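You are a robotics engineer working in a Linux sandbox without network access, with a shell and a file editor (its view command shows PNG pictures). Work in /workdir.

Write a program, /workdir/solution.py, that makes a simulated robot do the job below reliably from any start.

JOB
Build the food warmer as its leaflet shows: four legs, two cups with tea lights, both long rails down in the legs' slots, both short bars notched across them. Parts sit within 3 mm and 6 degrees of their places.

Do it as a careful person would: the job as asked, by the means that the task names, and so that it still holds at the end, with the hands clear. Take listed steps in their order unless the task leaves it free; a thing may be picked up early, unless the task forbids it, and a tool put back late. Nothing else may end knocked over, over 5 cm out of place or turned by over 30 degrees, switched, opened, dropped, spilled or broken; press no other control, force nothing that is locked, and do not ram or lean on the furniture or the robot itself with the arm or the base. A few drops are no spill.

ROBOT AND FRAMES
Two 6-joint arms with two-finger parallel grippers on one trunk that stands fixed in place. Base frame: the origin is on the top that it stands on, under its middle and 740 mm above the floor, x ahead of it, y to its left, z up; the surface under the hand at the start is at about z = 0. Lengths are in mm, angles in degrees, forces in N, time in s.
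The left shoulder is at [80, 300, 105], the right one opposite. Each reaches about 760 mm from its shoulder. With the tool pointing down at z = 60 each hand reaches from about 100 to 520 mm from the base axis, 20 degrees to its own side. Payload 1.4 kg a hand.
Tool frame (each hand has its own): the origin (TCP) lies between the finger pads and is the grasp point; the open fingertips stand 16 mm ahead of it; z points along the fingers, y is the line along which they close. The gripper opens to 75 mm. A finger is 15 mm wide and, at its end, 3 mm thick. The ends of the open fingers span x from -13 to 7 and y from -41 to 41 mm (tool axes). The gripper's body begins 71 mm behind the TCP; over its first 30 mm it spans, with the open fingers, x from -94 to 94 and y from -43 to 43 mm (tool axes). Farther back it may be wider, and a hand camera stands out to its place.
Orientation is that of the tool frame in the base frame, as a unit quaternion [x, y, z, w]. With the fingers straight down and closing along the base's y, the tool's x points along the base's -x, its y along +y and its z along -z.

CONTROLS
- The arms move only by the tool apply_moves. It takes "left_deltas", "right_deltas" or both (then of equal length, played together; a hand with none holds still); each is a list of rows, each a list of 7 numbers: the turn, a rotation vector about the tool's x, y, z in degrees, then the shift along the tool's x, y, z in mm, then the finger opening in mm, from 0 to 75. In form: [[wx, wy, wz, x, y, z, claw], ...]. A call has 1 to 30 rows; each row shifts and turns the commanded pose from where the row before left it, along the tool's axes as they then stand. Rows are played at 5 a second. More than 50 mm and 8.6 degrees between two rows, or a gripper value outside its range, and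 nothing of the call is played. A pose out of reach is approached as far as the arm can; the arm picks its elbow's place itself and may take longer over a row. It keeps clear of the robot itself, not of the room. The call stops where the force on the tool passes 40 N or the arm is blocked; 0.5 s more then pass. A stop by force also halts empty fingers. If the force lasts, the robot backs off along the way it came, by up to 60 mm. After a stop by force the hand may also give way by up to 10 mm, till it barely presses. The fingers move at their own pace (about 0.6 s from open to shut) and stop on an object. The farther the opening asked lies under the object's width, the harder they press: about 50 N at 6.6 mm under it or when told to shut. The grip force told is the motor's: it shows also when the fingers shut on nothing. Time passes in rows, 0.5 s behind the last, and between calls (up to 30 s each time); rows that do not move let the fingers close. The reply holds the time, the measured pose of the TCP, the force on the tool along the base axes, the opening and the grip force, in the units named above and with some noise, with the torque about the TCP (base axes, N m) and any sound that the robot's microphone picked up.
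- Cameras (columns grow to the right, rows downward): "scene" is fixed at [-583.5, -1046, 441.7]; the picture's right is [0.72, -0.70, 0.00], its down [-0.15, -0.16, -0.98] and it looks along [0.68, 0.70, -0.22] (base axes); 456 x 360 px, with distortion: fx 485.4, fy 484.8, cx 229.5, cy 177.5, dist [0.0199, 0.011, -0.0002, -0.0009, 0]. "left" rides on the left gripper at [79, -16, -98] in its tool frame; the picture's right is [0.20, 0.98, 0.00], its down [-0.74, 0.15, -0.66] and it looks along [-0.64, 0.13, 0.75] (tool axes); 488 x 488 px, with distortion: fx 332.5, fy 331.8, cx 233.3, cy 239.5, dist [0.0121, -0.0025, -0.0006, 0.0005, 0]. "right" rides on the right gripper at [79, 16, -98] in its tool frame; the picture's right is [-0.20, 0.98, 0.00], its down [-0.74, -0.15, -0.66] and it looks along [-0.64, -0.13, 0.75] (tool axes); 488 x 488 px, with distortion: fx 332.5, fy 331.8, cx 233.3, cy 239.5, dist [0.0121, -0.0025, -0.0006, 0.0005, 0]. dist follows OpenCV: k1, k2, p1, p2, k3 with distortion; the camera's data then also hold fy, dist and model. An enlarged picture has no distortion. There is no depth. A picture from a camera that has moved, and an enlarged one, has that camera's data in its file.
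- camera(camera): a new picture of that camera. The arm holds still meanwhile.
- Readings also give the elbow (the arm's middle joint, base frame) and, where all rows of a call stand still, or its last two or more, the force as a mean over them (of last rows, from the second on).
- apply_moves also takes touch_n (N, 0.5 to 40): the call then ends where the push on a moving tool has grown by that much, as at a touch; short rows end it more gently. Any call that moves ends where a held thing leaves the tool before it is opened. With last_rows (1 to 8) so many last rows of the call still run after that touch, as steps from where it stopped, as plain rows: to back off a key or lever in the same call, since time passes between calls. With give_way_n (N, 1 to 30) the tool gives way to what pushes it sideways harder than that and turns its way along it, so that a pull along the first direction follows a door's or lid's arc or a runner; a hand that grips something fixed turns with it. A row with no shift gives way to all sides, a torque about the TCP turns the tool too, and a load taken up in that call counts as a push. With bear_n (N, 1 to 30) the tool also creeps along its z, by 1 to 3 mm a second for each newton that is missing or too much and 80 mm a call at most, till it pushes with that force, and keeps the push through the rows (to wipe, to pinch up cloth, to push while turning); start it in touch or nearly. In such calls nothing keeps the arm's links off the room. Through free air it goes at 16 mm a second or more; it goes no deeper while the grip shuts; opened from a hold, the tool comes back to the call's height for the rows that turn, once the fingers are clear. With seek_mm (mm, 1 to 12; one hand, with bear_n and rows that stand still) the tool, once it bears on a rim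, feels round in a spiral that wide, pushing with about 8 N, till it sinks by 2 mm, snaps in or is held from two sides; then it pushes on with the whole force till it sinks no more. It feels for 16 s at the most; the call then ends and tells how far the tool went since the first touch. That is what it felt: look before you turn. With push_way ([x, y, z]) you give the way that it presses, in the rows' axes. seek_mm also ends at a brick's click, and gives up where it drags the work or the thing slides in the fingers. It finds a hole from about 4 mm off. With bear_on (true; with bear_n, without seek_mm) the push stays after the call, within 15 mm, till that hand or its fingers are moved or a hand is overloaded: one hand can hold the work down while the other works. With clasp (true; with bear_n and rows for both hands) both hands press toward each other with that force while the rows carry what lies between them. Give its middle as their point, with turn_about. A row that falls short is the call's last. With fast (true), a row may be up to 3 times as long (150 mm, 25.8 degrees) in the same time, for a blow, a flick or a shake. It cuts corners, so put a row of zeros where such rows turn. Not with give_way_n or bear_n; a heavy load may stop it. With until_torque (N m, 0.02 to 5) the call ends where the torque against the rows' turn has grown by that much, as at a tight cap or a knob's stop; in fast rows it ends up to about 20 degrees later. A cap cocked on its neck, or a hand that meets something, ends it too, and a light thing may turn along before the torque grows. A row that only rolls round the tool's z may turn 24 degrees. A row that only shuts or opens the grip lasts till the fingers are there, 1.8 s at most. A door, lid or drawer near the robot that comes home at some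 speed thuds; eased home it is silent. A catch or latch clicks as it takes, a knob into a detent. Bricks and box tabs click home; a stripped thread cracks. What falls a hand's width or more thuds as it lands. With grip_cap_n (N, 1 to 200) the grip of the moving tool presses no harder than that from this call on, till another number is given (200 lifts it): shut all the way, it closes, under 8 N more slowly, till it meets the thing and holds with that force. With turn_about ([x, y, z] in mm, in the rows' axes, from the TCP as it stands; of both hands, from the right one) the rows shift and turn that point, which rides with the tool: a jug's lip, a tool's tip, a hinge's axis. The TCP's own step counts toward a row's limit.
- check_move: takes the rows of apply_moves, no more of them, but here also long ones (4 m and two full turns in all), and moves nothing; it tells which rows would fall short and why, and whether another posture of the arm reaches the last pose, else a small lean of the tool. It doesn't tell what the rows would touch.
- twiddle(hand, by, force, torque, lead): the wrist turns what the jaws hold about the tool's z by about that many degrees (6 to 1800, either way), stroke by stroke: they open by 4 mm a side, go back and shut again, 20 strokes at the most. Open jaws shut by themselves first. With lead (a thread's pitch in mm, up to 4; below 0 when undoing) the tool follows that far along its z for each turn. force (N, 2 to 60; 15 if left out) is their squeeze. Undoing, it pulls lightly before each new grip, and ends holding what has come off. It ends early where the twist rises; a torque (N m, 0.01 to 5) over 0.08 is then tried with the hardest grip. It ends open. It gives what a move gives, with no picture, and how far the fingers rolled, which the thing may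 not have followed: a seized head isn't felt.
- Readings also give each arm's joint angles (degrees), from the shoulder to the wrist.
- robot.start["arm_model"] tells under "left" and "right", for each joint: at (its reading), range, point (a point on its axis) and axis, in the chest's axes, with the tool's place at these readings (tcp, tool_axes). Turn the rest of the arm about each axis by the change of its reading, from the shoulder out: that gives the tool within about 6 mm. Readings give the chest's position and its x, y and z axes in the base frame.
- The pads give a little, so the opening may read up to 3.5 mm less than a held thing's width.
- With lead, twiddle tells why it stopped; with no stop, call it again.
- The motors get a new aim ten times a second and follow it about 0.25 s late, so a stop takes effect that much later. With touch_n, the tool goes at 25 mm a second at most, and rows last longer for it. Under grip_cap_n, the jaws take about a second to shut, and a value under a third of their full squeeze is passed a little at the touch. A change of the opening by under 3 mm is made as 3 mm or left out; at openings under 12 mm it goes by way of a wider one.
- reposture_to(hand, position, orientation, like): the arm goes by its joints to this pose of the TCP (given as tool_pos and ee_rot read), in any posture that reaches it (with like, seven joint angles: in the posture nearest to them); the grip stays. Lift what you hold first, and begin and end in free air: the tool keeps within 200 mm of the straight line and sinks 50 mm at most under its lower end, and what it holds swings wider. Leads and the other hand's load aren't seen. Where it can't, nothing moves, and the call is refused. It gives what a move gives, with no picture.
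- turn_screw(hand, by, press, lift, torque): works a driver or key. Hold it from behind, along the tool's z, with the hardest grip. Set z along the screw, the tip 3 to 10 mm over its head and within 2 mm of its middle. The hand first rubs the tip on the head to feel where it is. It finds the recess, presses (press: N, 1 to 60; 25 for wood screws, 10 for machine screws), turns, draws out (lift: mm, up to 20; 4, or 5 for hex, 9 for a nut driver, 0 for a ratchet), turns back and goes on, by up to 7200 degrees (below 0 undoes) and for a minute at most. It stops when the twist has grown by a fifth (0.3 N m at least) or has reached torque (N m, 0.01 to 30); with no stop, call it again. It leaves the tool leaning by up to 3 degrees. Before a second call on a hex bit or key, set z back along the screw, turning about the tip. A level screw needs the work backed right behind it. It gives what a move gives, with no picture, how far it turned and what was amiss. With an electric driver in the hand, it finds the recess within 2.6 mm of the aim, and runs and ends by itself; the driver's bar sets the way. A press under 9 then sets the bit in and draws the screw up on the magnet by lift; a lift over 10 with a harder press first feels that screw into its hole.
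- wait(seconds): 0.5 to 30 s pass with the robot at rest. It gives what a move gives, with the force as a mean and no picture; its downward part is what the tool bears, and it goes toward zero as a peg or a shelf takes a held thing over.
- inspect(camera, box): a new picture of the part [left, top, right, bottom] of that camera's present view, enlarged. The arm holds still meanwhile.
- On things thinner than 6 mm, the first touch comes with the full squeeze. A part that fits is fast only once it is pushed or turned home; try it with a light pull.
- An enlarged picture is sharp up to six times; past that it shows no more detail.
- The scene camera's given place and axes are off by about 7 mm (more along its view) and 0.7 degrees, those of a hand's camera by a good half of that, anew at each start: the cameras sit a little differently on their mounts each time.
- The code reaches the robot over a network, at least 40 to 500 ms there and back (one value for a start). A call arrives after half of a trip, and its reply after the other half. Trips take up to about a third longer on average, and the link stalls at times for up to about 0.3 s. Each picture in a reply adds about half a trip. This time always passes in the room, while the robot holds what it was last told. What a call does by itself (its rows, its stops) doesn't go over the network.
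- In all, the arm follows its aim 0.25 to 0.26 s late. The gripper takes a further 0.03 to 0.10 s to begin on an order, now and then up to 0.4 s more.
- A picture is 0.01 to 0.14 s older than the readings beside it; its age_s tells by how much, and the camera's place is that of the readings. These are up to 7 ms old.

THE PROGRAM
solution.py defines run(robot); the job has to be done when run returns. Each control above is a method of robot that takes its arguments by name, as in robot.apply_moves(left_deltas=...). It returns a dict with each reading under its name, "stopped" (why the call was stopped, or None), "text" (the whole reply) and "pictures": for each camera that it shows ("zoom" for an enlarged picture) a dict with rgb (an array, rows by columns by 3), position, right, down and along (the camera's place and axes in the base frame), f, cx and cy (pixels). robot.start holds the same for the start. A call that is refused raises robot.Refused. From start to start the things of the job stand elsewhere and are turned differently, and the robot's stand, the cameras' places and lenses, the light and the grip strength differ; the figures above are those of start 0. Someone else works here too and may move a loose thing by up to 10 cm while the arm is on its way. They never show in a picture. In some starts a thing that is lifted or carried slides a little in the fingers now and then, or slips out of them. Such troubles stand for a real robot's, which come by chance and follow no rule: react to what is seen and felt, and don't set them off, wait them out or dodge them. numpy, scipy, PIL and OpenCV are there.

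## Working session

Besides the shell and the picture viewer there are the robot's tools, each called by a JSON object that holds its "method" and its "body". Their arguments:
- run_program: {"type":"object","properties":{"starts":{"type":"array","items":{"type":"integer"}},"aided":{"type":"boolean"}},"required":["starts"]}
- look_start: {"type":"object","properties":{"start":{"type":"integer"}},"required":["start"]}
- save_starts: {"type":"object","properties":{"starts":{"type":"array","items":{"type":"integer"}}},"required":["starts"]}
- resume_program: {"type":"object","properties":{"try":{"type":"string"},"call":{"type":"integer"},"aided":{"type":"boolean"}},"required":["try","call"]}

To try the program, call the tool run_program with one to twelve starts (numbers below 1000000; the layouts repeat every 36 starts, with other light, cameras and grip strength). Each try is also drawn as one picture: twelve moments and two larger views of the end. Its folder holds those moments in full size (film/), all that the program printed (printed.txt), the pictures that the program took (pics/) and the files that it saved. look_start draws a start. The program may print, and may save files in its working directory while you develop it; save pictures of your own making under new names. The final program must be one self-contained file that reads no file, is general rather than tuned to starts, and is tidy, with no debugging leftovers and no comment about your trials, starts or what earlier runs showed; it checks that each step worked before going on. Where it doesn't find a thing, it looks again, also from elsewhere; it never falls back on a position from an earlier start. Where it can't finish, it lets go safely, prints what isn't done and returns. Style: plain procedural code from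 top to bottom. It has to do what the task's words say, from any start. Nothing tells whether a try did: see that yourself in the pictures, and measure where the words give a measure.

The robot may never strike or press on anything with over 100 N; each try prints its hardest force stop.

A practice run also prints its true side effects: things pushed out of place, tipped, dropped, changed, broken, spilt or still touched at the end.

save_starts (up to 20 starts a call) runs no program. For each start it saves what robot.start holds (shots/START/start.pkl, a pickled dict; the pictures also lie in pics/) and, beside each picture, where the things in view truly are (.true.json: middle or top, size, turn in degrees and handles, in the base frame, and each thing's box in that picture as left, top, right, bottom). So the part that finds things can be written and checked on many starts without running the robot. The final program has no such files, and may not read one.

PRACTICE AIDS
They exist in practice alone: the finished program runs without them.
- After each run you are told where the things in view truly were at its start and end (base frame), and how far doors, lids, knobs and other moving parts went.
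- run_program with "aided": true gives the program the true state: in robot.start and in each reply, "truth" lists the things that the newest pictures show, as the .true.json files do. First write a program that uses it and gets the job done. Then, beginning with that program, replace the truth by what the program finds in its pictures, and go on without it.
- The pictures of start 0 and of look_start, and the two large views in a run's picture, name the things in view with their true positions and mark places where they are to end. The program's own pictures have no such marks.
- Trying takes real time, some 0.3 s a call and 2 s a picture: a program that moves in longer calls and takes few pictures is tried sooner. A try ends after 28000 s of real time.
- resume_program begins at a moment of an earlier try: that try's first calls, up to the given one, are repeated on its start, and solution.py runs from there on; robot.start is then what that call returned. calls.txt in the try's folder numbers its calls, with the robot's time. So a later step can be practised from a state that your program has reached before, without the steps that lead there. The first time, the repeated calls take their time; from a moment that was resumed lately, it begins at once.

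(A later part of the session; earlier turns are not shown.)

View /workdir/pics/m.png

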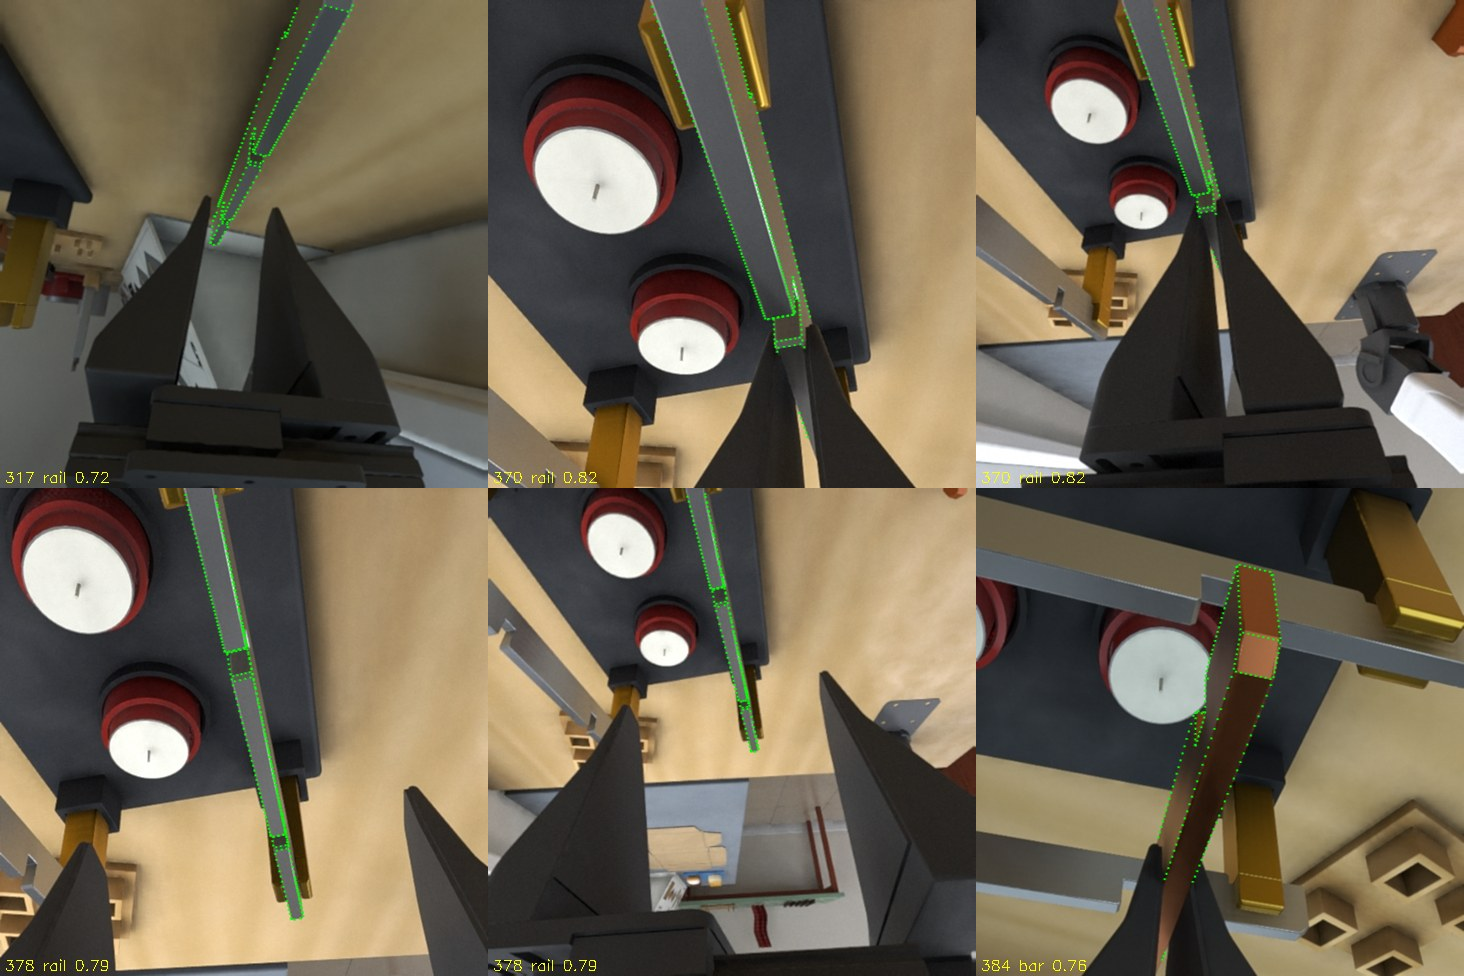

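```bash
cd /workdir && wc -l src/*.py && cat src/a_geometry.py src/b_models.py
```

```text
  167 src/a_geometry.py
   97 src/b_models.py
  182 src/c_fit.py
  128 src/d_arm.py
   77 src/e_room.py
  139 src/f_find.py
  209 src/g_plan.py
  160 src/h_move.py
  224 src/i_look.py
  306 src/j_work.py
 1689 total
"""Builds the food warmer: cups, tea lights, legs, rails and bars, in the order of its leaflet.

Poses are 4 x 4 matrices in the base frame, in mm and degrees. Parts are found by their colour and
measured by fitting their edges to the hand cameras' pictures. A part's frame lies in the middle of its
underside, with x along its length or its slot.
"""
import itertools

import cv2
import numpy as np
from numpy.linalg import inv, norm
from scipy.spatial import ConvexHull
from scipy.spatial.transform import Rotation

SIDE = {"left": 1, "right": -1}
OTHER = {"left": "right", "right": "left"}
CORNERS = ((1, 1), (-1, 1), (-1, -1), (1, -1))
state = {}


# ---------------------------------------------------------------- poses and solids

def turn(axis, degrees):
    """A turn about axis 0, 1 or 2. Like shift, it also takes arrays."""
    angle = np.radians(degrees)
    i, j = (axis + 1) % 3, (axis + 2) % 3
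    pose = np.tile(np.eye(4), np.shape(angle) + (1, 1))
    pose[..., i, i] = pose[..., j, j] = np.cos(angle)
    pose[..., j, i] = np.sin(angle)
    pose[..., i, j] = -np.sin(angle)
    return pose


def shift(x, y, z):
    pose = np.tile(np.eye(4), np.broadcast(x, y, z).shape + (1, 1))
    pose[..., 0, 3], pose[..., 1, 3], pose[..., 2, 3] = x, y, z
    return pose


def twist(step):
    """The pose for a shift and a rotation vector, six numbers in all."""
    step = np.asarray(step, float)
    pose = shift(step[..., 0], step[..., 1], step[..., 2])
    pose[..., :3, :3] = Rotation.from_rotvec(np.radians(step[..., 3:])).as_matrix()
    return pose


def untwist(pose):
    return np.concatenate([pose[..., :3, 3], np.degrees(Rotation.from_matrix(pose[..., :3, :3]).as_rotvec())], -1)


def at(pose, points):
    """Points given in the frame of a pose (or of each of many), seen from outside."""
    points = np.asarray(points, float)
    if pose.ndim == 2:
        return points @ pose[:3, :3].T + pose[:3, 3]
    return points @ pose[..., :3, :3].swapaxes(-1, -2) + pose[..., None, :3, 3]


def unit(vectors):
    return vectors / np.maximum(norm(vectors, axis=-1, keepdims=True), 1e-9)


def yaw_of(pose):
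    return np.degrees(np.arctan2(pose[1, 0], pose[0, 0]))


def tilt_of(pose):
    return np.degrees(np.arccos(np.clip(pose[2, 2], -1, 1)))


def carry_over(pose):
    """Takes a small twist from the frame of the pose into the outer frame."""
    axes = pose[:3, :3]
    return np.block([[axes, np.radians(np.cross(pose[:3, 3], axes.T).T)], [np.zeros((3, 3)), axes]])


def doubt(deviations, frame=np.eye(4)):
    """The covariance of a twist that has these deviations in the given frame."""
    carry = carry_over(frame)
    return carry @ np.diag(np.square(deviations)) @ carry.T


def narrower(first, second):
    """What is left of two independent doubts."""
    return inv(inv(first + 1e-6 * np.eye(6)) + inv(second + 1e-6 * np.eye(6)))


def box(low, high):
    """A solid is convex and is kept as its corners and its planes (normal, distance)."""
    low, high = np.minimum(low, high), np.maximum(low, high)
    corners = np.array(list(itertools.product(*zip(low, high))), float)
    return corners, np.c_[np.r_[np.eye(3), -np.eye(3)], np.r_[high, -low]]


def hull(corners):
    planes = np.unique(ConvexHull(corners).equations.round(4), axis=0)
    return np.array(corners, float), planes * [1, 1, 1, -1]


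def rim(radius, z, count, centre=(0, 0)):
    angle = np.arange(count) * 2 * np.pi / count
    return np.c_[centre[0] + radius * np.cos(angle), centre[1] + radius * np.sin(angle), np.full(count, z)]


def drum(radius, low, high, centre=(0, 0), count=16):
    return hull(np.r_[rim(radius, low, count, centre), rim(radius, high, count, centre)])


def placed(solids, pose):
    moved = []
    for corners, planes in solids:
        normals = planes[:, :3] @ pose[:3, :3].T
        moved.append((at(pose, corners), np.c_[normals, planes[:, 3] + normals @ pose[:3, 3]]))
    return moved


def hidden(points, eye, solids, grow):
    """Which of the points lie behind a solid as seen from the eye."""
    result = np.zeros(len(points), bool)
    for _, planes in solids:
        rate = (points - eye) @ planes[:, :3].T
        rate[np.abs(rate) < 1e-9] = 1e-9
        cut = (planes[:, 3] + grow - planes[:, :3] @ eye) / rate
        result |= np.where(rate < 0, cut, 0).max(1) < np.where(rate > 0, cut, 1).min(1).clip(max=1)
    return result


# ---------------------------------------------------------------- the arms

UPPER_ARM, FOREARM, FOREARM_ANGLE = 264, np.hypot(245, 60), np.arctan2(60, 245)
FLANGE_TO_TOOL = turn(1, 90) @ shift(44, 0, 166.3)
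LOWEST, HIGHEST = np.array([-140, -88, -62, -88, -88, -118]), np.array([140, 118, 85, 88, 88, 118])
TOOL_DOWN = turn(1, 180)


def links(hand, joints):
    """The frames of elbow, wrist, hand root and tool at these joint angles."""
    q = np.moveaxis(joints, -1, 0)
    elbow = shift(60, 300 * SIDE[hand], 105) @ turn(2, q[0]) @ shift(20, 0, 0) @ turn(1, q[1]) @ shift(0, 0, UPPER_ARM)
    wrist = elbow @ turn(1, q[2]) @ shift(245, 0, 60)
    root = wrist @ turn(1, q[3]) @ shift(74, 0, 0)
    return elbow, wrist, root, root @ turn(2, q[4]) @ turn(0, q[5]) @ FLANGE_TO_TOOL


def forward(hand, joints):
    return links(hand, joints)[3]


def inverse(hand, pose):
    """The joint angles for a pose of the tool, or for each of many. A stretched elbow is past its limit."""
    flange = shift(-60, -300 * SIDE[hand], -105) @ pose @ inv(FLANGE_TO_TOOL)
    swing = np.arctan2(flange[..., 1, 3], flange[..., 0, 3])
    flange = turn(2, -np.degrees(swing)) @ flange
    side = np.arcsin(np.clip(flange[..., 1, 0], -1, 1))
    pitch = np.arctan2(-flange[..., 2, 0], flange[..., 0, 0])
    roll = np.arctan2(-flange[..., 1, 2], flange[..., 1, 1])
    out, up = flange[..., 0, 3] - 20 - 74 * np.cos(pitch), flange[..., 2, 3] + 74 * np.sin(pitch)
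    bend = np.arccos(np.clip((out ** 2 + up ** 2 - UPPER_ARM ** 2 - FOREARM ** 2) / (2 * UPPER_ARM * FOREARM), -1, 1))
    shoulder = np.arctan2(out, up) - np.arctan2(FOREARM * np.sin(bend), UPPER_ARM + FOREARM * np.cos(bend))
    elbow = bend + FOREARM_ANGLE - np.pi / 2
    return np.degrees(np.stack([swing, shoulder, elbow, pitch - shoulder - elbow, side, roll], -1))


def joint_room(joints):
    """How many degrees the nearest joint limit is away. The elbow's limit lies short of the stretch."""
    return np.minimum(joints - LOWEST, HIGHEST - joints).min(-1)


# ---------------------------------------------------------------- the shapes of parts and fingers

def edge(start, end, radius=0, outward=(0, 0, 0)):
    """With a radius it is the outline of a rounded edge, which shows only toward the outward side."""
    return [np.r_[start, end, radius, outward]]


def loop(points):
    return [e for a, b in zip(points, np.roll(points, -1, 0)) for e in edge(a, b)]


def circle(radius, z, centre=(0, 0)):
    return loop(rim(radius * 1.001, z, 48, centre))


def square(half, z, centre=(0, 0)):
    return loop([(centre[0] + a * half, centre[1] + b * half, z) for a, b in CORNERS])


def base_shape():
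    edges, solids = [], [box((-111, -79, 1), (111, 79, 12)), box((-109, -77, 0), (109, 77, 13))]
    for s in (1, -1):
        edges += edge((-109, s * 77, 10), (109, s * 77, 10), 3, (0, s * 0.7, 0.7))
        edges += edge((s * 109, -77, 10), (s * 109, 77, 10), 3, (s * 0.7, 0, 0.7))
        edges += circle(27.1, 19.1, (s * 40, 0)) + circle(24.3, 19.1, (s * 40, 0))
    for x, y in np.multiply(CORNERS, (90, 56)):
        edges += square(13.73, 35, (x, y)) + square(9.55, 35, (x, y))
        for a, b in np.multiply(CORNERS, 13.73):
            edges += edge((x + a, y + b, 16), (x + a, y + b, 35))
        solids.append(box((x - 13.73, y - 13.73, 13), (x + 13.73, y + 13.73, 35)))
    return edges, solids


def cup_shape():
    return circle(23.5, 20) + circle(20.77, 20) + circle(23.5, 1.3), [drum(23.4, 1.3, 19.9, count=32)]


def light_shape():
    return circle(19, 23.7) + circle(18.3, 24) + circle(19, 0.65), [drum(18.95, 0.65, 23.6, count=32)]


def leg_shape():
    edges, solids = square(8.85, 2) + square(8.85, 73.9), [box((-8.85, -8.85, 2), (8.85, 8.85, 73.9))]
    for a, b in np.multiply(CORNERS, 8.85):
        edges += edge((a, b, 2), (a, b, 86.5)) + edge((a, 0.407 * b, 73.9), (a, 0.407 * b, 86.5))
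    for side in (6.23, -6.23):
        foot, neck, top = ([(a * x, side + b * y, z) for a, b in CORNERS] for x, y, z in
                           ((8.85, 2.62, 73.9), (8.85, 2.62, 86.5), (7.5, 1.27, 88)))
        edges += loop(neck) + loop(top)
        solids.append(hull(foot + neck + top))
    return edges, solids


def strip_shape(half_outline, blocks):
    """A flat part 6 mm thick, from half of its outline and the blocks (x0, x1, z0, z1) that fill that half."""
    outline = half_outline + [(-x, z) for x, z in half_outline[::-1]]
    edges = [e for y in (3, -3) for e in loop([(x, y, z) for x, z in outline])]
    edges += [e for x, z in outline for e in edge((x, -3, z), (x, 3, z))]
    return edges, [box((s * x0, -3, z0), (s * x1, 3, z1)) for x0, x1, z0, z1 in blocks for s in (1, -1)]


def rail_shape():
    outline = [(78.4, 0), (80, 1.6), (80, 4), (100, 4), (100, 1.6), (101.6, 0), (112, 0), (112, 20.2), (108.2, 24),
               (46.7, 24), (45.7, 23), (45.7, 11.6), (38.3, 11.6), (38.3, 23), (37.3, 24)]
    return strip_shape(outline, [(0, 37.3, 0, 24), (0, 78.4, 0, 11.6), (46.7, 108.2, 4, 24), (101.6, 112, 0, 20.2)])


def bar_shape():
    outline = [(51.1, 0), (52.3, 1.2), (52.3, 12.4), (59.7, 12.4), (59.7, 1.2), (60.9, 0), (80, 0), (80, 20.2), (76.2, 24)]
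    return strip_shape(outline, [(0, 51.1, 0, 24), (0, 76.2, 12.4, 24), (60.9, 80, 0, 20.2)])


def finger_shape(opening):
    """The edges of both fingers, and the solids of the gripper that its camera sees, in the tool frame."""
    lines = [((8.4, -0.93, 13), (8.76, 2.63, -48)), ((7.32, 3.33, 12), (7.41, 6.61, -7)),
             ((7.64, 7.55, -13), (7.9, 21.01, -46)), ((-6.69, -0.33, 12), (-39.12, 1.4, -24))]
    lines += [((6.25, 0.6, 16), (6.25, 1.9, 16))] * 3
    edges, solids = [], [box((-94, -44, -85), (6, 44, -63))]
    for s in (1, -1):
        for line in lines:
            edges += edge(*(np.add(line, (0, opening / 2, 0)) * (1, s, 1)))
        solids += placed(FINGER[s], shift(0, s * opening / 2, 0))
    return np.array(edges), solids


def finger_solids(s):
    levels = [(15, -4, 0, 2.5), (-10, -25, 0.8, 6.5), (-46, -58, 2.7, 20), (-62, -94, 3.5, 22)]
    rings = [[(x, s * y, z) for x in (back, 7) for y in (inner, outer)] for z, back, inner, outer in levels]
    return [hull(a + b) for a, b in zip(rings, rings[1:])]


FINGER = {s: finger_solids(s) for s in (1, -1)}
SHAPES = {kind: (np.array(edges), solids) for kind, (edges, solids) in
          dict(base=base_shape(), cup=cup_shape(), light=light_shape(), leg=leg_shape(), rail=rail_shape(),
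               bar=bar_shape()).items()}
```

```bash
cd /workdir && cat src/c_fit.py src/d_arm.py
```

```text
# ---------------------------------------------------------------- fitting a shape to pictures

def make_view(picture, hand):
    """A picture without distortion, with the gripper that hides part of it."""
    rgb, focal, centre = picture["rgb"], picture["f"], np.array([picture["cx"], picture["cy"]])
    if "dist" in picture:
        lens = np.array([[focal, 0, centre[0]], [0, picture["fy"], centre[1]], [0, 0, 1]])
        ideal = np.array([[focal, 0, centre[0]], [0, focal, centre[1]], [0, 0, 1]])
        maps = cv2.initUndistortRectifyMap(lens, np.array(picture["dist"]), None, ideal, rgb.shape[1::-1], cv2.CV_32FC1)
        rgb = cv2.remap(rgb, *maps, cv2.INTER_CUBIC, borderMode=cv2.BORDER_REPLICATE)
    track(hand, camera_pose(picture) @ inv(state["given_mount"][hand]))
    return locate_view(dict(rgb=rgb, focal=focal, centre=centre, hand=hand, joints=angles(hand), opening=state["opening"][hand]))


def smooth(view):
    return cv2.GaussianBlur(view["rgb"].astype(np.float32) + 12, (0, 0), 0.7)


def locate_view(view):
    """Gives a view its place by the arm's latest calibration."""
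    tool = true_pose(view["hand"], view["joints"])
    view.update(tool=tool, pose=tool @ state["mount"][view["hand"]], gripper=placed(finger_shape(view["opening"])[1], tool))
    return view


def pixels(view, points):
    local = (points - view["pose"][:3, 3]) @ view["pose"][:3, :3]
    return local[..., :2] / np.maximum(local[..., 2:], 1) * view["focal"] + view["centre"]


def in_sight(view, points, blockers, border=4):
    """Which points lie in the picture with no blocker in front of them."""
    uv, eye = pixels(view, points), view["pose"][:3, 3]
    free = ((points - eye) @ view["pose"][:3, 2] > 20) & (uv > border).all(1)
    free &= (uv < np.array(view["rgb"].shape[1::-1]) - 1 - border).all(1)
    free[free] = ~hidden(points[free], eye, blockers, 0.8)
    return free


def edge_points(view, shape, pose, blockers, spacing, border=4):
    """Points on the visible edges of a shape, in its own frame, and the edges' directions there."""
    edges, solids = shape
    eye = at(inv(pose), view["pose"][:3, 3])
    length = norm(pixels(view, at(pose, edges[:, :3])) - pixels(view, at(pose, edges[:, 3:6])), axis=1)
    count = np.clip(length / spacing + np.arange(len(edges)) * 0.618 % 1, 0, 150).astype(int)
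    rows = np.repeat(edges, count, 0)
    share = (np.arange(len(rows)) - np.repeat(np.cumsum(count) - count, count) + 0.5) / np.repeat(count, count)
    along = rows[:, 3:6] - rows[:, :3]
    points = rows[:, :3] + along * share[:, None]
    across = unit(np.cross(along, points - eye))
    facing = (across * rows[:, 7:]).sum(1)
    points += across * np.where(facing < 0, -rows[:, 6], rows[:, 6])[:, None]
    keep = in_sight(view, at(pose, points), blockers, border) & ((np.abs(facing) > 0.7) | ~rows[:, 7:].any(1))
    keep[keep] = ~hidden(points[keep], eye, solids, -0.15)
    return points[keep], unit(along[keep])


def edge_geometry(view, points, along, pose):
    """Where edge points lie in the picture, their normals there, and how far a twist moves them that way."""
    uv = pixels(view, at(pose, points))
    normals = unit(pixels(view, at(pose, points + 0.1 * along)) - uv)[:, ::-1] * (-1, 1)
    in_camera = inv(view["pose"]) @ pose
    local = at(in_camera, points)
    slope = np.c_[normals, -(normals * local[:, :2]).sum(1) / local[:, 2]] * view["focal"] / local[:, 2:]
    slope = slope @ in_camera[:3, :3]
    return uv, normals, np.c_[slope, np.radians(np.cross(points, slope))]


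def edges_across(view, uv, normals, reach):
    """The offsets and strengths of the picture's edges along each normal."""
    steps = np.arange(-reach - 1, reach + 1.01, 0.5)
    colours = 0
    for aside in (-1.5, 0, 1.5):
        spots = (uv + aside * normals[:, ::-1] * (1, -1))[:, None] + steps[:, None] * normals[:, None]
        colours += cv2.remap(view["image"], spots.astype(np.float32), None, cv2.INTER_CUBIC,
                             borderMode=cv2.BORDER_REPLICATE) / 3
    change = (colours[:, 2:] - colours[:, :-2]) / colours[:, 1:-1]
    contrast = np.sqrt(change.mean(2) ** 2 + 9 * change.var(2))
    linear = contrast * colours.mean(2)[:, 1:-1] ** 2
    before, here, after = linear[:, :-2], linear[:, 1:-1], linear[:, 2:]
    peak, contrast = (here > before) & (here >= after), contrast[:, 1:-1]
    offsets = steps[2:-2] + 0.25 * (before - after) / np.minimum(before - 2 * here + after, -1e-9) * peak
    return offsets, peak * contrast ** 2 / (contrast ** 2 + 0.03 ** 2) * np.minimum(contrast / 0.15 + 0.4, 1)


def edge_maps(view, spread):
    """For each of twelve directions, how much of an edge there is within so many pixels."""
    maps = view["maps"]
    if not maps:
        logs = np.log(view["image"])
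        logs = logs + 2 * (logs - logs.mean(2, keepdims=True))
        dx, dy = cv2.Sobel(logs, cv2.CV_32F, 1, 0) / 8, cv2.Sobel(logs, cv2.CV_32F, 0, 1) / 8
        cos, sin = (cv2.GaussianBlur(m.mean(2), (0, 0), 1) for m in (dx * dx - dy * dy, 2 * dx * dy))
        size = np.hypot(cos, sin) + 1e-9
        strength = size / (size + 0.025 ** 2) * np.minimum(1.3 * size / cv2.dilate(size, np.ones((5, 5))), 1)
        match = (np.maximum(cos * np.cos(a) + sin * np.sin(a), 0) / size for a in np.arange(12) * np.pi / 6)
        maps[0] = [(255 * strength * np.square(m * m)).astype(np.uint8) for m in match]
    if spread not in maps:
        disc = cv2.getStructuringElement(cv2.MORPH_ELLIPSE, (2 * spread + 1,) * 2)
        wide = [cv2.GaussianBlur(cv2.dilate(m, disc), (0, 0), 0.5 + spread / 2) for m in maps[0]]
        maps[spread] = np.pad(wide, ((0, 0), (1, 1), (1, 1)), constant_values=38)
    return maps[spread]


def search(view, shape, guess, covariance, blockers, keep):
    """The few poses within the given doubt at which the shape's edges best meet the picture's."""
    random = np.random.default_rng(0)
    points, along = edge_points(view, shape, guess, blockers, 5, -10)
    if len(points) < 8:
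        return [guess]
    chosen = random.permutation(len(points))[:160]
    points = points[chosen]
    uv, normals, _ = edge_geometry(view, points, along[chosen], guess)
    direction = np.round(np.arctan2(normals[:, 1], normals[:, 0]) * 12 / np.pi).astype(int) % 12
    variances, axes = np.linalg.eigh(covariance)
    scale = (axes * np.sqrt(variances.clip(0))).T

    def project(trials):
        return pixels(view, at(guess @ twist(trials @ scale), points))

    def score(trials, spread):
        maps = edge_maps(view, spread)
        spots = np.rint(project(trials) + 1).astype(int).clip(0, np.array(maps.shape[:0:-1]) - 1)
        return maps[direction, spots[..., 1], spots[..., 0]].mean(1) / 255 - 0.004 * (trials ** 2).sum(1)

    motion = (project(0.01 * np.eye(6)) - uv).reshape(6, -1) / 0.01
    metric = motion @ motion.T / len(points)
    trials = random.normal(size=(2500, 6)) * np.linspace(0, 2, 2500)[:, None] ** 0.4
    for spread in [s for s in (12, 6, 3, 1) if s < max(0.6 * np.sqrt(np.trace(metric)), 2)]:
        stride = np.linalg.cholesky(inv(metric / (0.6 * spread) ** 2 + 4 * np.eye(6))).T
        trials = trials[np.argsort(-score(trials, spread))[:30]]
        for size in (1, 1, 1, 0.5, 0.5):
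            near = trials[:, None] + size * random.normal(size=(30, 24, 6)) @ stride
            near[:, 0] = trials
            scores = score(near.reshape(-1, 6), spread).reshape(30, -1)
            trials = near[np.arange(30), scores.argmax(1)]
    best = []
    for trial in trials[np.argsort(-scores.max(1))]:
        if all((trial - other) @ metric @ (trial - other) > 4 for other in best):
            best.append(trial)
    return [guess @ twist(trial @ scale) for trial in best[:keep]]


def refine(views, shape, pose, guess, covariance, blockers, widths=(4, 2.5, 1.5, 1, 0.7)):
    """Draws a pose onto the pictures' edges. Gives it with its covariance, and how well each edge point was found."""
    prior = inv(covariance + 1e-6 * np.eye(6))
    for width in widths:
        found = []
        for view, solids in zip(views, blockers):
            points, along = edge_points(view, shape, pose, solids, 4)
            if len(points) > 2:
                uv, normals, slopes = edge_geometry(view, points, along, pose)
                found.append((slopes, *edges_across(view, uv, normals, int(3 * width + 1))))
        if not found:
            return guess, covariance, np.zeros(100)
        slopes, offsets, strengths = (np.concatenate(column) for column in zip(*found))
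        step, off_guess = np.zeros(6), untwist(inv(guess) @ pose)
        for _ in range(6):
            votes = strengths * np.exp(-0.5 * ((offsets - (slopes @ step)[:, None]) / width) ** 2)
            weight = 1 / (votes.sum(1) + 0.25) / (2 * width) ** 2
            information = slopes.T @ (slopes * (weight * votes.sum(1))[:, None]) + prior
            step = np.linalg.solve(information, slopes.T @ (weight * (votes * offsets).sum(1)) - prior @ off_guess)
        pose = pose @ twist(step)
    return pose, inv(information), votes.max(1)


def fit(views, shape, guesses, covariance, others=()):
    """The best pose of a shape near one of the guesses, its covariance, and the share of its edges that were found.
    The views are of one scene, the widest first, and each narrows the search for the next."""
    views = [dict(view, image=smooth(view), maps={}) for view in views]
    blockers = [view["gripper"] + list(others) for view in views]
    results = [(guess, covariance / 25, None, guess) for guess in guesses]
    for count, view in enumerate(views):
        results = [refine(views[:count + 1], shape, start, guess, covariance, blockers) + (guess,)
                   for pose, spread, _, guess in results
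                   for start in search(view, shape, pose, narrower(25 * spread, 2 * covariance), blockers[count], 1 + 4 // len(results))]
        results = sorted(results, key=lambda result: -(result[2] - 0.3).sum())[:2]
    pose, spread, votes, guess = results[0]
    dbg.fitted(views, shape, (pose, spread, votes.sum() / (len(votes) + 10)), blockers, guess, covariance)  #DBG
    return pose, spread, votes.sum() / (len(votes) + 10)


# ---------------------------------------------------------------- readings and calibration

BACKLASH = np.array([0.16, 0.03, 0.03, 0.07, 0.1, 0.1])
DRAG = np.array([0.6, 1.35, 1.05, 1.25, 1.0, 0.9])
ARM_DOUBT = [4, 4, 2, 0.6, 0.6, 0.01] + [1.5] * 6 + [0.7] * 3 + [0.2] * 3


def track(hand, pose):
    """Keeps the joint angles for a reading of the tool's pose, and the play that their change has taken up."""
    joints = inverse(hand, pose)
    play_left = state["play"][hand] - joints + state["joints"].get(hand, joints)
    state["joints"][hand], state["play"][hand] = joints, play_left.clip(-BACKLASH, BACKLASH)


def angles(hand):
    """The joint readings, corrected for the play that has been taken up."""
    return state["joints"][hand] + state["play"][hand]


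def note(reply):
    """Keeps the readings of a reply."""
    for hand in SIDE:
        pose = shift(*reply[hand + "_tool_pos"])
        pose[:3, :3] = Rotation.from_quat(reply[hand + "_ee_rot"]).as_matrix()
        track(hand, pose)
        state["opening"][hand] = reply[hand + "_opening"]
    dbg.noted(reply)  #DBG
    return reply


def camera_pose(picture):
    pose = shift(*picture["position"])
    pose[:3, :3] = Rotation.from_matrix(np.c_[picture["right"], picture["down"], picture["along"]]).as_matrix()
    return pose


def arm_errors(hand, errors=None):
    """How an arm's foot, joints and tool lie off their readings, out of the vector of all that is calibrated."""
    errors = state["errors"] if errors is None else errors
    foot, offsets, tool = np.split(errors[:18] if hand == "left" else errors[18:36], 3)
    origin = shift(60, 300 * SIDE[hand], 0)
    return origin @ twist(foot) @ inv(origin), offsets, twist(tool)


def true_pose(hand, joints=None, errors=None):
    """Where the tool truly is at these readings, or now."""
    foot, offsets, tool = arm_errors(hand, errors)
    return foot @ forward(hand, (angles(hand) if joints is None else joints) + offsets) @ tool


def readings_for(hand, pose):
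    """What the joints read when the tool truly is at this pose."""
    foot, offsets, tool = arm_errors(hand)
    return inverse(hand, inv(foot) @ pose @ inv(tool)) - offsets


def base_pose(errors=None):
    x, y, yaw = (state["errors"] if errors is None else errors)[36:]
    return shift(x, y, 0) @ turn(2, yaw)


def begin(robot):
    state.clear()
    state.update(robot=robot, random=np.random.default_rng(0), parts=[], fixtures=[], racks=[], held={}, last_seen={}, adrift=set(),
                 joints={}, opening={}, errors=np.zeros(39), doubts=np.diag(np.square(ARM_DOUBT * 2 + [0] * 3)))
    for name, value in dict(play=np.zeros(6), sag=np.zeros(6), drag=DRAG, claw=75.0).items():
        state[name] = dict.fromkeys(SIDE, value)
    note(robot.start)
    mounts = {hand: inv(true_pose(hand)) @ camera_pose(robot.start["pictures"][hand]) for hand in SIDE}
    state.update(aim=dict(state["joints"]), mount=dict(mounts), given_mount=mounts)


def photo(hand):
    return make_view(state["robot"].camera(camera=hand)["pictures"][hand], hand)


def close_up(view, points, margin=12):
    """An enlarged picture of the part of a view that holds these points."""
    size = view["rgb"].shape[0]
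    uv = pixels(view, np.asarray(points, float)).clip(0, size)
    half = np.clip(np.ptp(uv, axis=0).max() / 2 + margin, size / 10, size / 2 - 1)
    middle = ((uv.min(0) + uv.max(0)) / 2).clip(half + 0.5, size - half - 0.5)
    reply = state["robot"].inspect(camera=view["hand"], box=np.r_[middle - half, middle + half].round(1).tolist())
    return make_view(reply["pictures"]["zoom"], view["hand"])


def calibrate_mount(hand, views):
    """Finds where a hand's camera sits from how it sees the fingers against the brightest backgrounds."""
    views = sorted(views, key=lambda view: -np.percentile(view["rgb"][150:300], 35))[:5]
    tool, mount = views[0]["tool"], state["mount"][hand]
    views = [dict(view, pose=tool @ mount, gripper=[]) for view in views]
    seen, _, share = fit(views, finger_shape(views[0]["opening"]), [tool], doubt((3, 3, 5, 0.3, 0.4, 0.3), mount))
    if share > 0.4:
        state["mount"][hand] = inv(seen) @ tool @ mount


def base_sighting(view, errors):
    return inv(true_pose(view["hand"], view["joints"], errors) @ state["mount"][view["hand"]]) @ base_pose(errors)


def sighting_model(view, errors):
    """Where the base should be in the camera's frame, and how that changes with each calibrated number."""
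    expected = base_sighting(view, errors)
    changed = np.array([base_sighting(view, errors + 0.01 * row) for row in np.eye(39)])
    return expected, untwist(inv(expected) @ changed).T / 0.01


def play_doubt(view, pose):
    """What the play in the joints leaves open about a thing at this pose."""
    return doubt((0.6, 0.6, 0.6, 0.2, 0.2, 0.2), inv(pose) @ view["tool"])


def base_doubt(view):
    slopes = sighting_model(view, state["errors"])[1]
    return slopes @ state["doubts"] @ slopes.T + play_doubt(view, base_pose())


def learn_from_base(view, seen, covariance):
    """One step of an iterated Kalman filter for the arm's errors and the base's place."""
    measured, noise = inv(view["pose"]) @ seen, 4 * covariance + play_doubt(view, seen)
    before = errors = state["errors"]
    for _ in range(3):
        expected, slopes = sighting_model(view, errors)
        gain = state["doubts"] @ slopes.T @ inv(slopes @ state["doubts"] @ slopes.T + noise)
        errors = before + gain @ (untwist(inv(expected) @ measured) + slopes @ (errors - before))
    state.update(errors=errors, doubts=state["doubts"] - gain @ slopes @ state["doubts"])
```

```bash
cd /workdir && cat src/e_room.py src/f_find.py
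```

```text
# ---------------------------------------------------------------- keeping clear

SIZE = dict(base=(112, 80, 13, 0), cup=(0, 0, 20, 23.5), light=(0, 0, 24, 19), leg=(9, 9, 88, 0),
            rail=(112, 3, 24, 0), bar=(80, 3, 24, 0))
BODY_BALLS = 37


def block(pose, half_x, half_y, height, radius=0):
    """An obstacle that stands on a pose: a box, grown sideways by a radius."""
    return inv(pose @ shift(0, 0, height / 2)), np.array([half_x, half_y, height / 2]), radius


def part_block(kind, pose):
    return block(pose, *SIZE[kind])


def distance(points, obstacle):
    frame, half, radius = obstacle
    x, y, z = np.moveaxis(np.maximum(np.abs(at(frame, points)) - half, 0), -1, 0)
    return np.hypot(np.maximum(np.hypot(x, y) - radius, 0), z)


def hand_balls(hand, opening):
    """Balls (x, y, z, radius) that fill the fingers, the gripper and its camera, in the tool frame."""
    balls = [(x, y, -71, 10) for x in np.linspace(-86, 0, 6) for y in np.linspace(-34, 34, 5)]
    balls += [(-44, 0, z, 32) for z in (-100, -130, -160)] + [(x, -8 * SIDE[hand], -118, 12) for x in (10, 30, 50)]
    balls.append((86, -16 * SIDE[hand], -112, 26))
    for z, back, radius in ((14.5, -13, 1.5), (9, -18, 2), (3, -23, 2.7), (-4, -29, 3.5), (-12, -35, 4.7), (-22, -46, 6.5),
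                            (-34, -60, 9), (-50, -94, 11.5)):
        for x in np.linspace(back + radius, 7.5 - radius, 6):
            balls += [(x, s * (opening / 2 + radius), z, radius) for s in (1, -1)]
    return np.array(balls)


def part_balls(kind, pose):
    half_x, half_y, height, radius = SIZE[kind]
    flat = rim(radius - 8, 0, 8)[:, :2] if radius else [(x, 0) for x in np.linspace(half_y - half_x, half_x - half_y, half_x // 4)]
    size = 8 if radius else half_y
    points = [(x, y, z) for x, y in flat for z in np.linspace(size, height - size, height // 10)]
    return np.c_[at(pose, points), np.full(len(points), size)]


def arm_balls(hand, joints):
    """Balls along an arm's links, from the middle of the upper arm to the wrist, for each row of joint angles."""
    elbow, wrist, root, _ = links(hand, joints)
    points = np.concatenate([at(elbow, [(0, 0, -100), (0, 0, -50), (0, 0, 0)]),
                             at(elbow, [(x, 0, 60) for x in (50, 100, 150, 200, 245)]),
                             at(root, [(-40, 0, 30), (0, 0, 0), (0, 0, 55)])], -2)
    return points, np.full(points.shape[-2], 42)


def clearance(hand, joints, balls, obstacles):
    """For each row of joint readings: how far arm and balls stay from the obstacles, and how low each ball gets."""
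    foot, offsets, _ = arm_errors(hand)
    arm, sizes = arm_balls(hand, joints + offsets)
    points = np.concatenate([at(true_pose(hand, joints), balls[:, :3]), at(foot, arm)], 1)
    sizes = np.r_[balls[:, 3], sizes]
    gaps = np.full(len(joints), 100.0)
    middle = points[:, :len(balls)].mean(1)
    reach = (norm(points[0, :len(balls)] - middle[0], axis=1) + balls[:, 3]).max()
    for obstacle in obstacles:
        gaps = np.minimum(gaps, (distance(points[:, len(balls):], obstacle) - sizes[len(balls):]).min(1))
        near = distance(middle, obstacle) < reach + 30
        gaps[near] = np.minimum(gaps[near], (distance(points[near], obstacle) - sizes).min(1))
    return gaps, (points[..., 2] - sizes)[:, :len(balls)]


def raised(hand, joints, heights):
    """The joint angles with the tool higher by each of these heights, leaning outward where the wrist needs it."""
    poses = shift(0, 0, np.asarray(heights, float)) @ forward(hand, joints)
    for _ in range(5):
        angles = inverse(hand, poses)
        lean = 0.45 * np.maximum(angles[:, 3] - max(HIGHEST[3] - 3, joints[3]), 0)
        poses[:, :3, :3] = (turn(2, angles[:, 0]) @ turn(1, -lean) @ turn(2, -angles[:, 0]) @ poses)[:, :3, :3]
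    return inverse(hand, poses).clip(LOWEST, HIGHEST)


# ---------------------------------------------------------------- finding things

UNSEEN, WOOD, SEAM, DARK, GREY, WHITE, RED, COPPER, BRASS = range(9)
GRID, GRID_SHAPE = np.array([[0, 2, -100], [2, 0, -580], [0, 0, 1.0]]), (385, 700)
HALF_TURN = turn(2, np.array([0, 180]))
FLAT = list(HALF_TURN @ shift(0, 12, 3) @ turn(0, 90))
LYING = [half @ shift(-44, 0, 9) @ turn(1, 90) @ turn(2, roll) for half in HALF_TURN for roll in (0, 90)]

# The ways a thing may rest: its colours, the heights at which they show, the half length and width of that
# patch, how far it may lean, and the poses that look alike from above.
RESTS = dict(
    base=[((DARK, GREY), (13,), 112, 80, 0.1, [np.eye(4)])],
    cup=[((RED,), (4, 16), 21, 21, 1, [np.eye(4)])],
    light=[((WHITE,), (24,), 17, 17, 1, [np.eye(4)])],
    leg=[((BRASS,), (36, 56, 76), 9, 9, 1, list(shift(0, 0, 7) @ turn(2, np.arange(0, 180, 30)))),
         ((BRASS,), (12,), 44, 9, 3, LYING)],
    rail=[((GREY, WHITE), (27,), 112, 4, 1.5, [shift(0, 0, 4)]), ((GREY, WHITE), (6,), 112, 12, 10, FLAT)],
    bar=[((COPPER,), (14, 26), 80, 4, 1.5, [shift(0, 0, 4)]), ((COPPER,), (6,), 80, 12, 10, FLAT)])


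def colour_labels(view):
    """Names the colour of each pixel, judged against the wood of the table."""
    logs = np.log(smooth(view))
    red, blue, light = logs[..., 0] - logs[..., 1], logs[..., 2] - logs[..., 1], logs.mean(2)
    wood = (np.abs(red + blue / 2 - 0.02) < 0.1) & (np.abs(blue + 0.31) < 0.13)
    if wood.sum() < 2000:
        return np.zeros(wood.shape, np.uint8)
    blue = blue - np.median(blue[wood])
    red = red - np.median(red[wood]) + blue / 2
    share = cv2.blur(wood.astype(np.float32), (91, 91))
    light = light - (cv2.blur(light * wood, (91, 91)) + 0.02 * np.median(light[wood])) / (share + 0.02)
    rough = cv2.morphologyEx(cv2.blur(light, (3, 3)), cv2.MORPH_GRADIENT, np.ones((5, 5))) > 0.13
    labels = np.select([(red > 0.3) & (blue > -0.07), (red > 0.14) & (blue <= -0.07), blue < -0.24,
                        (blue > 0.15) & (light < -0.45), (blue > 0.15) & (light > 0.3), blue > 0.15, rough],
                       [RED, COPPER, BRASS, DARK, WHITE, GREY, SEAM], WOOD).astype(np.uint8)
    v, u = np.indices(labels.shape)
    rays = unit(np.dstack([u - view["centre"][0], v - view["centre"][1], np.full(u.shape, view["focal"])]))
    labels[rays @ view["pose"][2, :3] > -0.5] = UNSEEN
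    shoulder, elbow = (60, 300 * SIDE[view["hand"]], 0), links(view["hand"], view["joints"])[0]
    arm = [rim(48, 0, 12) + shoulder, rim(55, 150, 12) + shoulder, at(elbow, rim(45, -100, 12))]
    for corners in [corners for corners, _ in view["gripper"]] + [np.r_[arm[0], arm[1]], np.r_[arm[1], arm[2]]]:
        corners = corners[at(inv(view["pose"]), corners)[:, 2] > 5]
        if len(corners) > 2:
            outline = cv2.convexHull(pixels(view, corners).clip(-9000, 9000).astype(np.int32))
            cv2.fillConvexPoly(labels, outline, UNSEEN)
            cv2.polylines(labels, [outline], True, UNSEEN, 9)
    return labels


def from_above(views, colours, heights):
    """A map of the table: in what share of the views each spot has these colours at these heights."""
    hits, looks = np.zeros(GRID_SHAPE, np.float32), np.zeros(GRID_SHAPE, np.float32)
    for view, z in itertools.product(views, heights):
        if "labels" not in view:
            view["labels"] = colour_labels(view)
        lens = np.array([[view["focal"], 0, view["centre"][0]], [0, view["focal"], view["centre"][1]], [0, 0, 1]])
        to_picture = lens @ (inv(view["pose"]) @ shift(0, 0, z))[:3, [0, 1, 3]] @ GRID
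        labels = cv2.warpPerspective(view["labels"], to_picture, GRID_SHAPE[::-1], flags=cv2.WARP_INVERSE_MAP)
        hits += np.isin(np.arange(9), colours)[labels]
        looks += labels != UNSEEN
    return hits / (looks + 0.1)


def cell(point):
    return (inv(GRID) @ (point[0], point[1], 1))[:2].astype(int)


def patches(evidence, half_length, half_width):
    """The places and turns at which a patch of this size stands out from what lies around it, with their scores."""
    reach = int(np.hypot(half_length, half_width)) // 2 + 8
    x, y = np.indices((2 * reach + 1,) * 2) * 2.0 - 2 * reach
    best, best_yaw = np.full(GRID_SHAPE, -1, np.float32), np.zeros(GRID_SHAPE)
    for yaw in np.arange(0, 180, 360 / half_length) if half_length > half_width else [0]:
        cos, sin = np.cos(np.radians(yaw)), np.sin(np.radians(yaw))
        outside = np.maximum(np.abs(x * cos + y * sin) - half_length, np.abs(y * cos - x * sin) - half_width)
        inner, ring = outside < 0, (outside > 5) & (outside < 13)
        score = cv2.filter2D(evidence, -1, inner / inner.sum() - 1.3 * ring / ring.sum())
        best_yaw[score > best] = yaw
        best = np.maximum(best, score)
    found = []
    while best[:-15].max() > 0.2 and len(found) < 8:
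        row, column = np.unravel_index(best[:-15].argmax(), GRID_SHAPE)
        pose = shift(*(GRID @ (column, row, 1))[:2], 0) @ turn(2, best_yaw[row, column])
        found.append((best[row, column], pose))
        ends = at(pose, [(half_length - half_width, 0, 0), (half_width - half_length, 0, 0)])
        cv2.line(best, cell(ends[0]), cell(ends[1]), -1, 2 * half_width + 8)
    return found


def middle(kind, pose):
    return at(pose, (0, 0, SIZE[kind][2] / 2))


def best_views(views, kind, pose):
    """The views that show a good deal of a thing, the best first."""
    counts = [len(edge_points(view, SHAPES[kind], pose, view["gripper"], 4)[0]) for view in views]
    return [views[i] for i in np.argsort(counts)[::-1] if counts[i] > max(15, max(counts) / 4)]


def find(kind, views, count, known):
    """The poses of up to so many things of a kind that these views show, apart from the known parts."""
    candidates = [(score - (norm(patch[:2, 3] - base_pose()[:2, 3]) / 900) ** 2, patch, rest) for rest in RESTS[kind]
                  for score, patch in patches(from_above(views, *rest[:2]), *rest[2:4])]
    taken = [part_block(kind, part["pose"]) for part in known if part["kind"] == kind]
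    fitted = []
    for score, patch, (_, _, half_length, half_width, lean, poses) in sorted(candidates, key=lambda c: -c[0])[:count + 5]:
        guesses = patch @ np.array(poses)
        yaw = 2.5 if half_length > half_width else 12 if kind == "leg" else 0.1
        covariance = doubt((5, 4, 4, lean, min(lean, 2), yaw), inv(guesses[0]) @ patch)
        fits = [fit([view], SHAPES[kind], guesses, covariance) for view in best_views(views, kind, guesses[0])[:3]]
        fits = sorted((result for result in fits if result[2] > 0), key=lambda result: -result[2])[:2]
        dbg.say("candidate", kind, half_width, score, patch[:2, 3], np.array([f[2] for f in fits]))  #DBG
        if fits and np.mean([share for _, _, share in fits]) > ENOUGH[kind]:
            fitted.append((score + 2 * np.mean([share for _, _, share in fits]), fits[0][0]))
    found = []
    for _, pose in sorted(fitted, key=lambda result: -result[0]):
        if len(found) < count and all(distance(middle(kind, pose), other) > 12 for other in taken):
            found.append(pose)
            taken.append(part_block(kind, pose))
    return found


def leaflet_blocks(views):
    """Leaflets as obstacles. Each leans back from a long front edge, where the wood ends."""
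    paper = [np.roll(from_above(views, (DARK, GREY, WHITE), (z,)), -round(z * 0.35), 0) for z in (0, 60)]
    wood = cv2.dilate(np.roll(from_above(views, (WOOD, SEAM), (0,)), 6, 0), np.ones((13, 1)))
    band = paper[0] * paper[1] * wood
    band[:cell((400, 0))[1]] = 0
    edges = []
    for score, edge_pose in patches(band, 210, 12):
        if score > 0.4 and all(norm(edge_pose[:2, 3] - other[:2, 3]) > 380 for other in edges):
            edges.append(edge_pose @ turn(2, -90))
    return [leaflet_block(edge_pose @ shift(-12, 0, 0)) for edge_pose in edges]


def leaflet_block(edge_pose):
    return block(edge_pose @ turn(1, 35) @ shift(10, 0, 0), 10, 215, 330)
```

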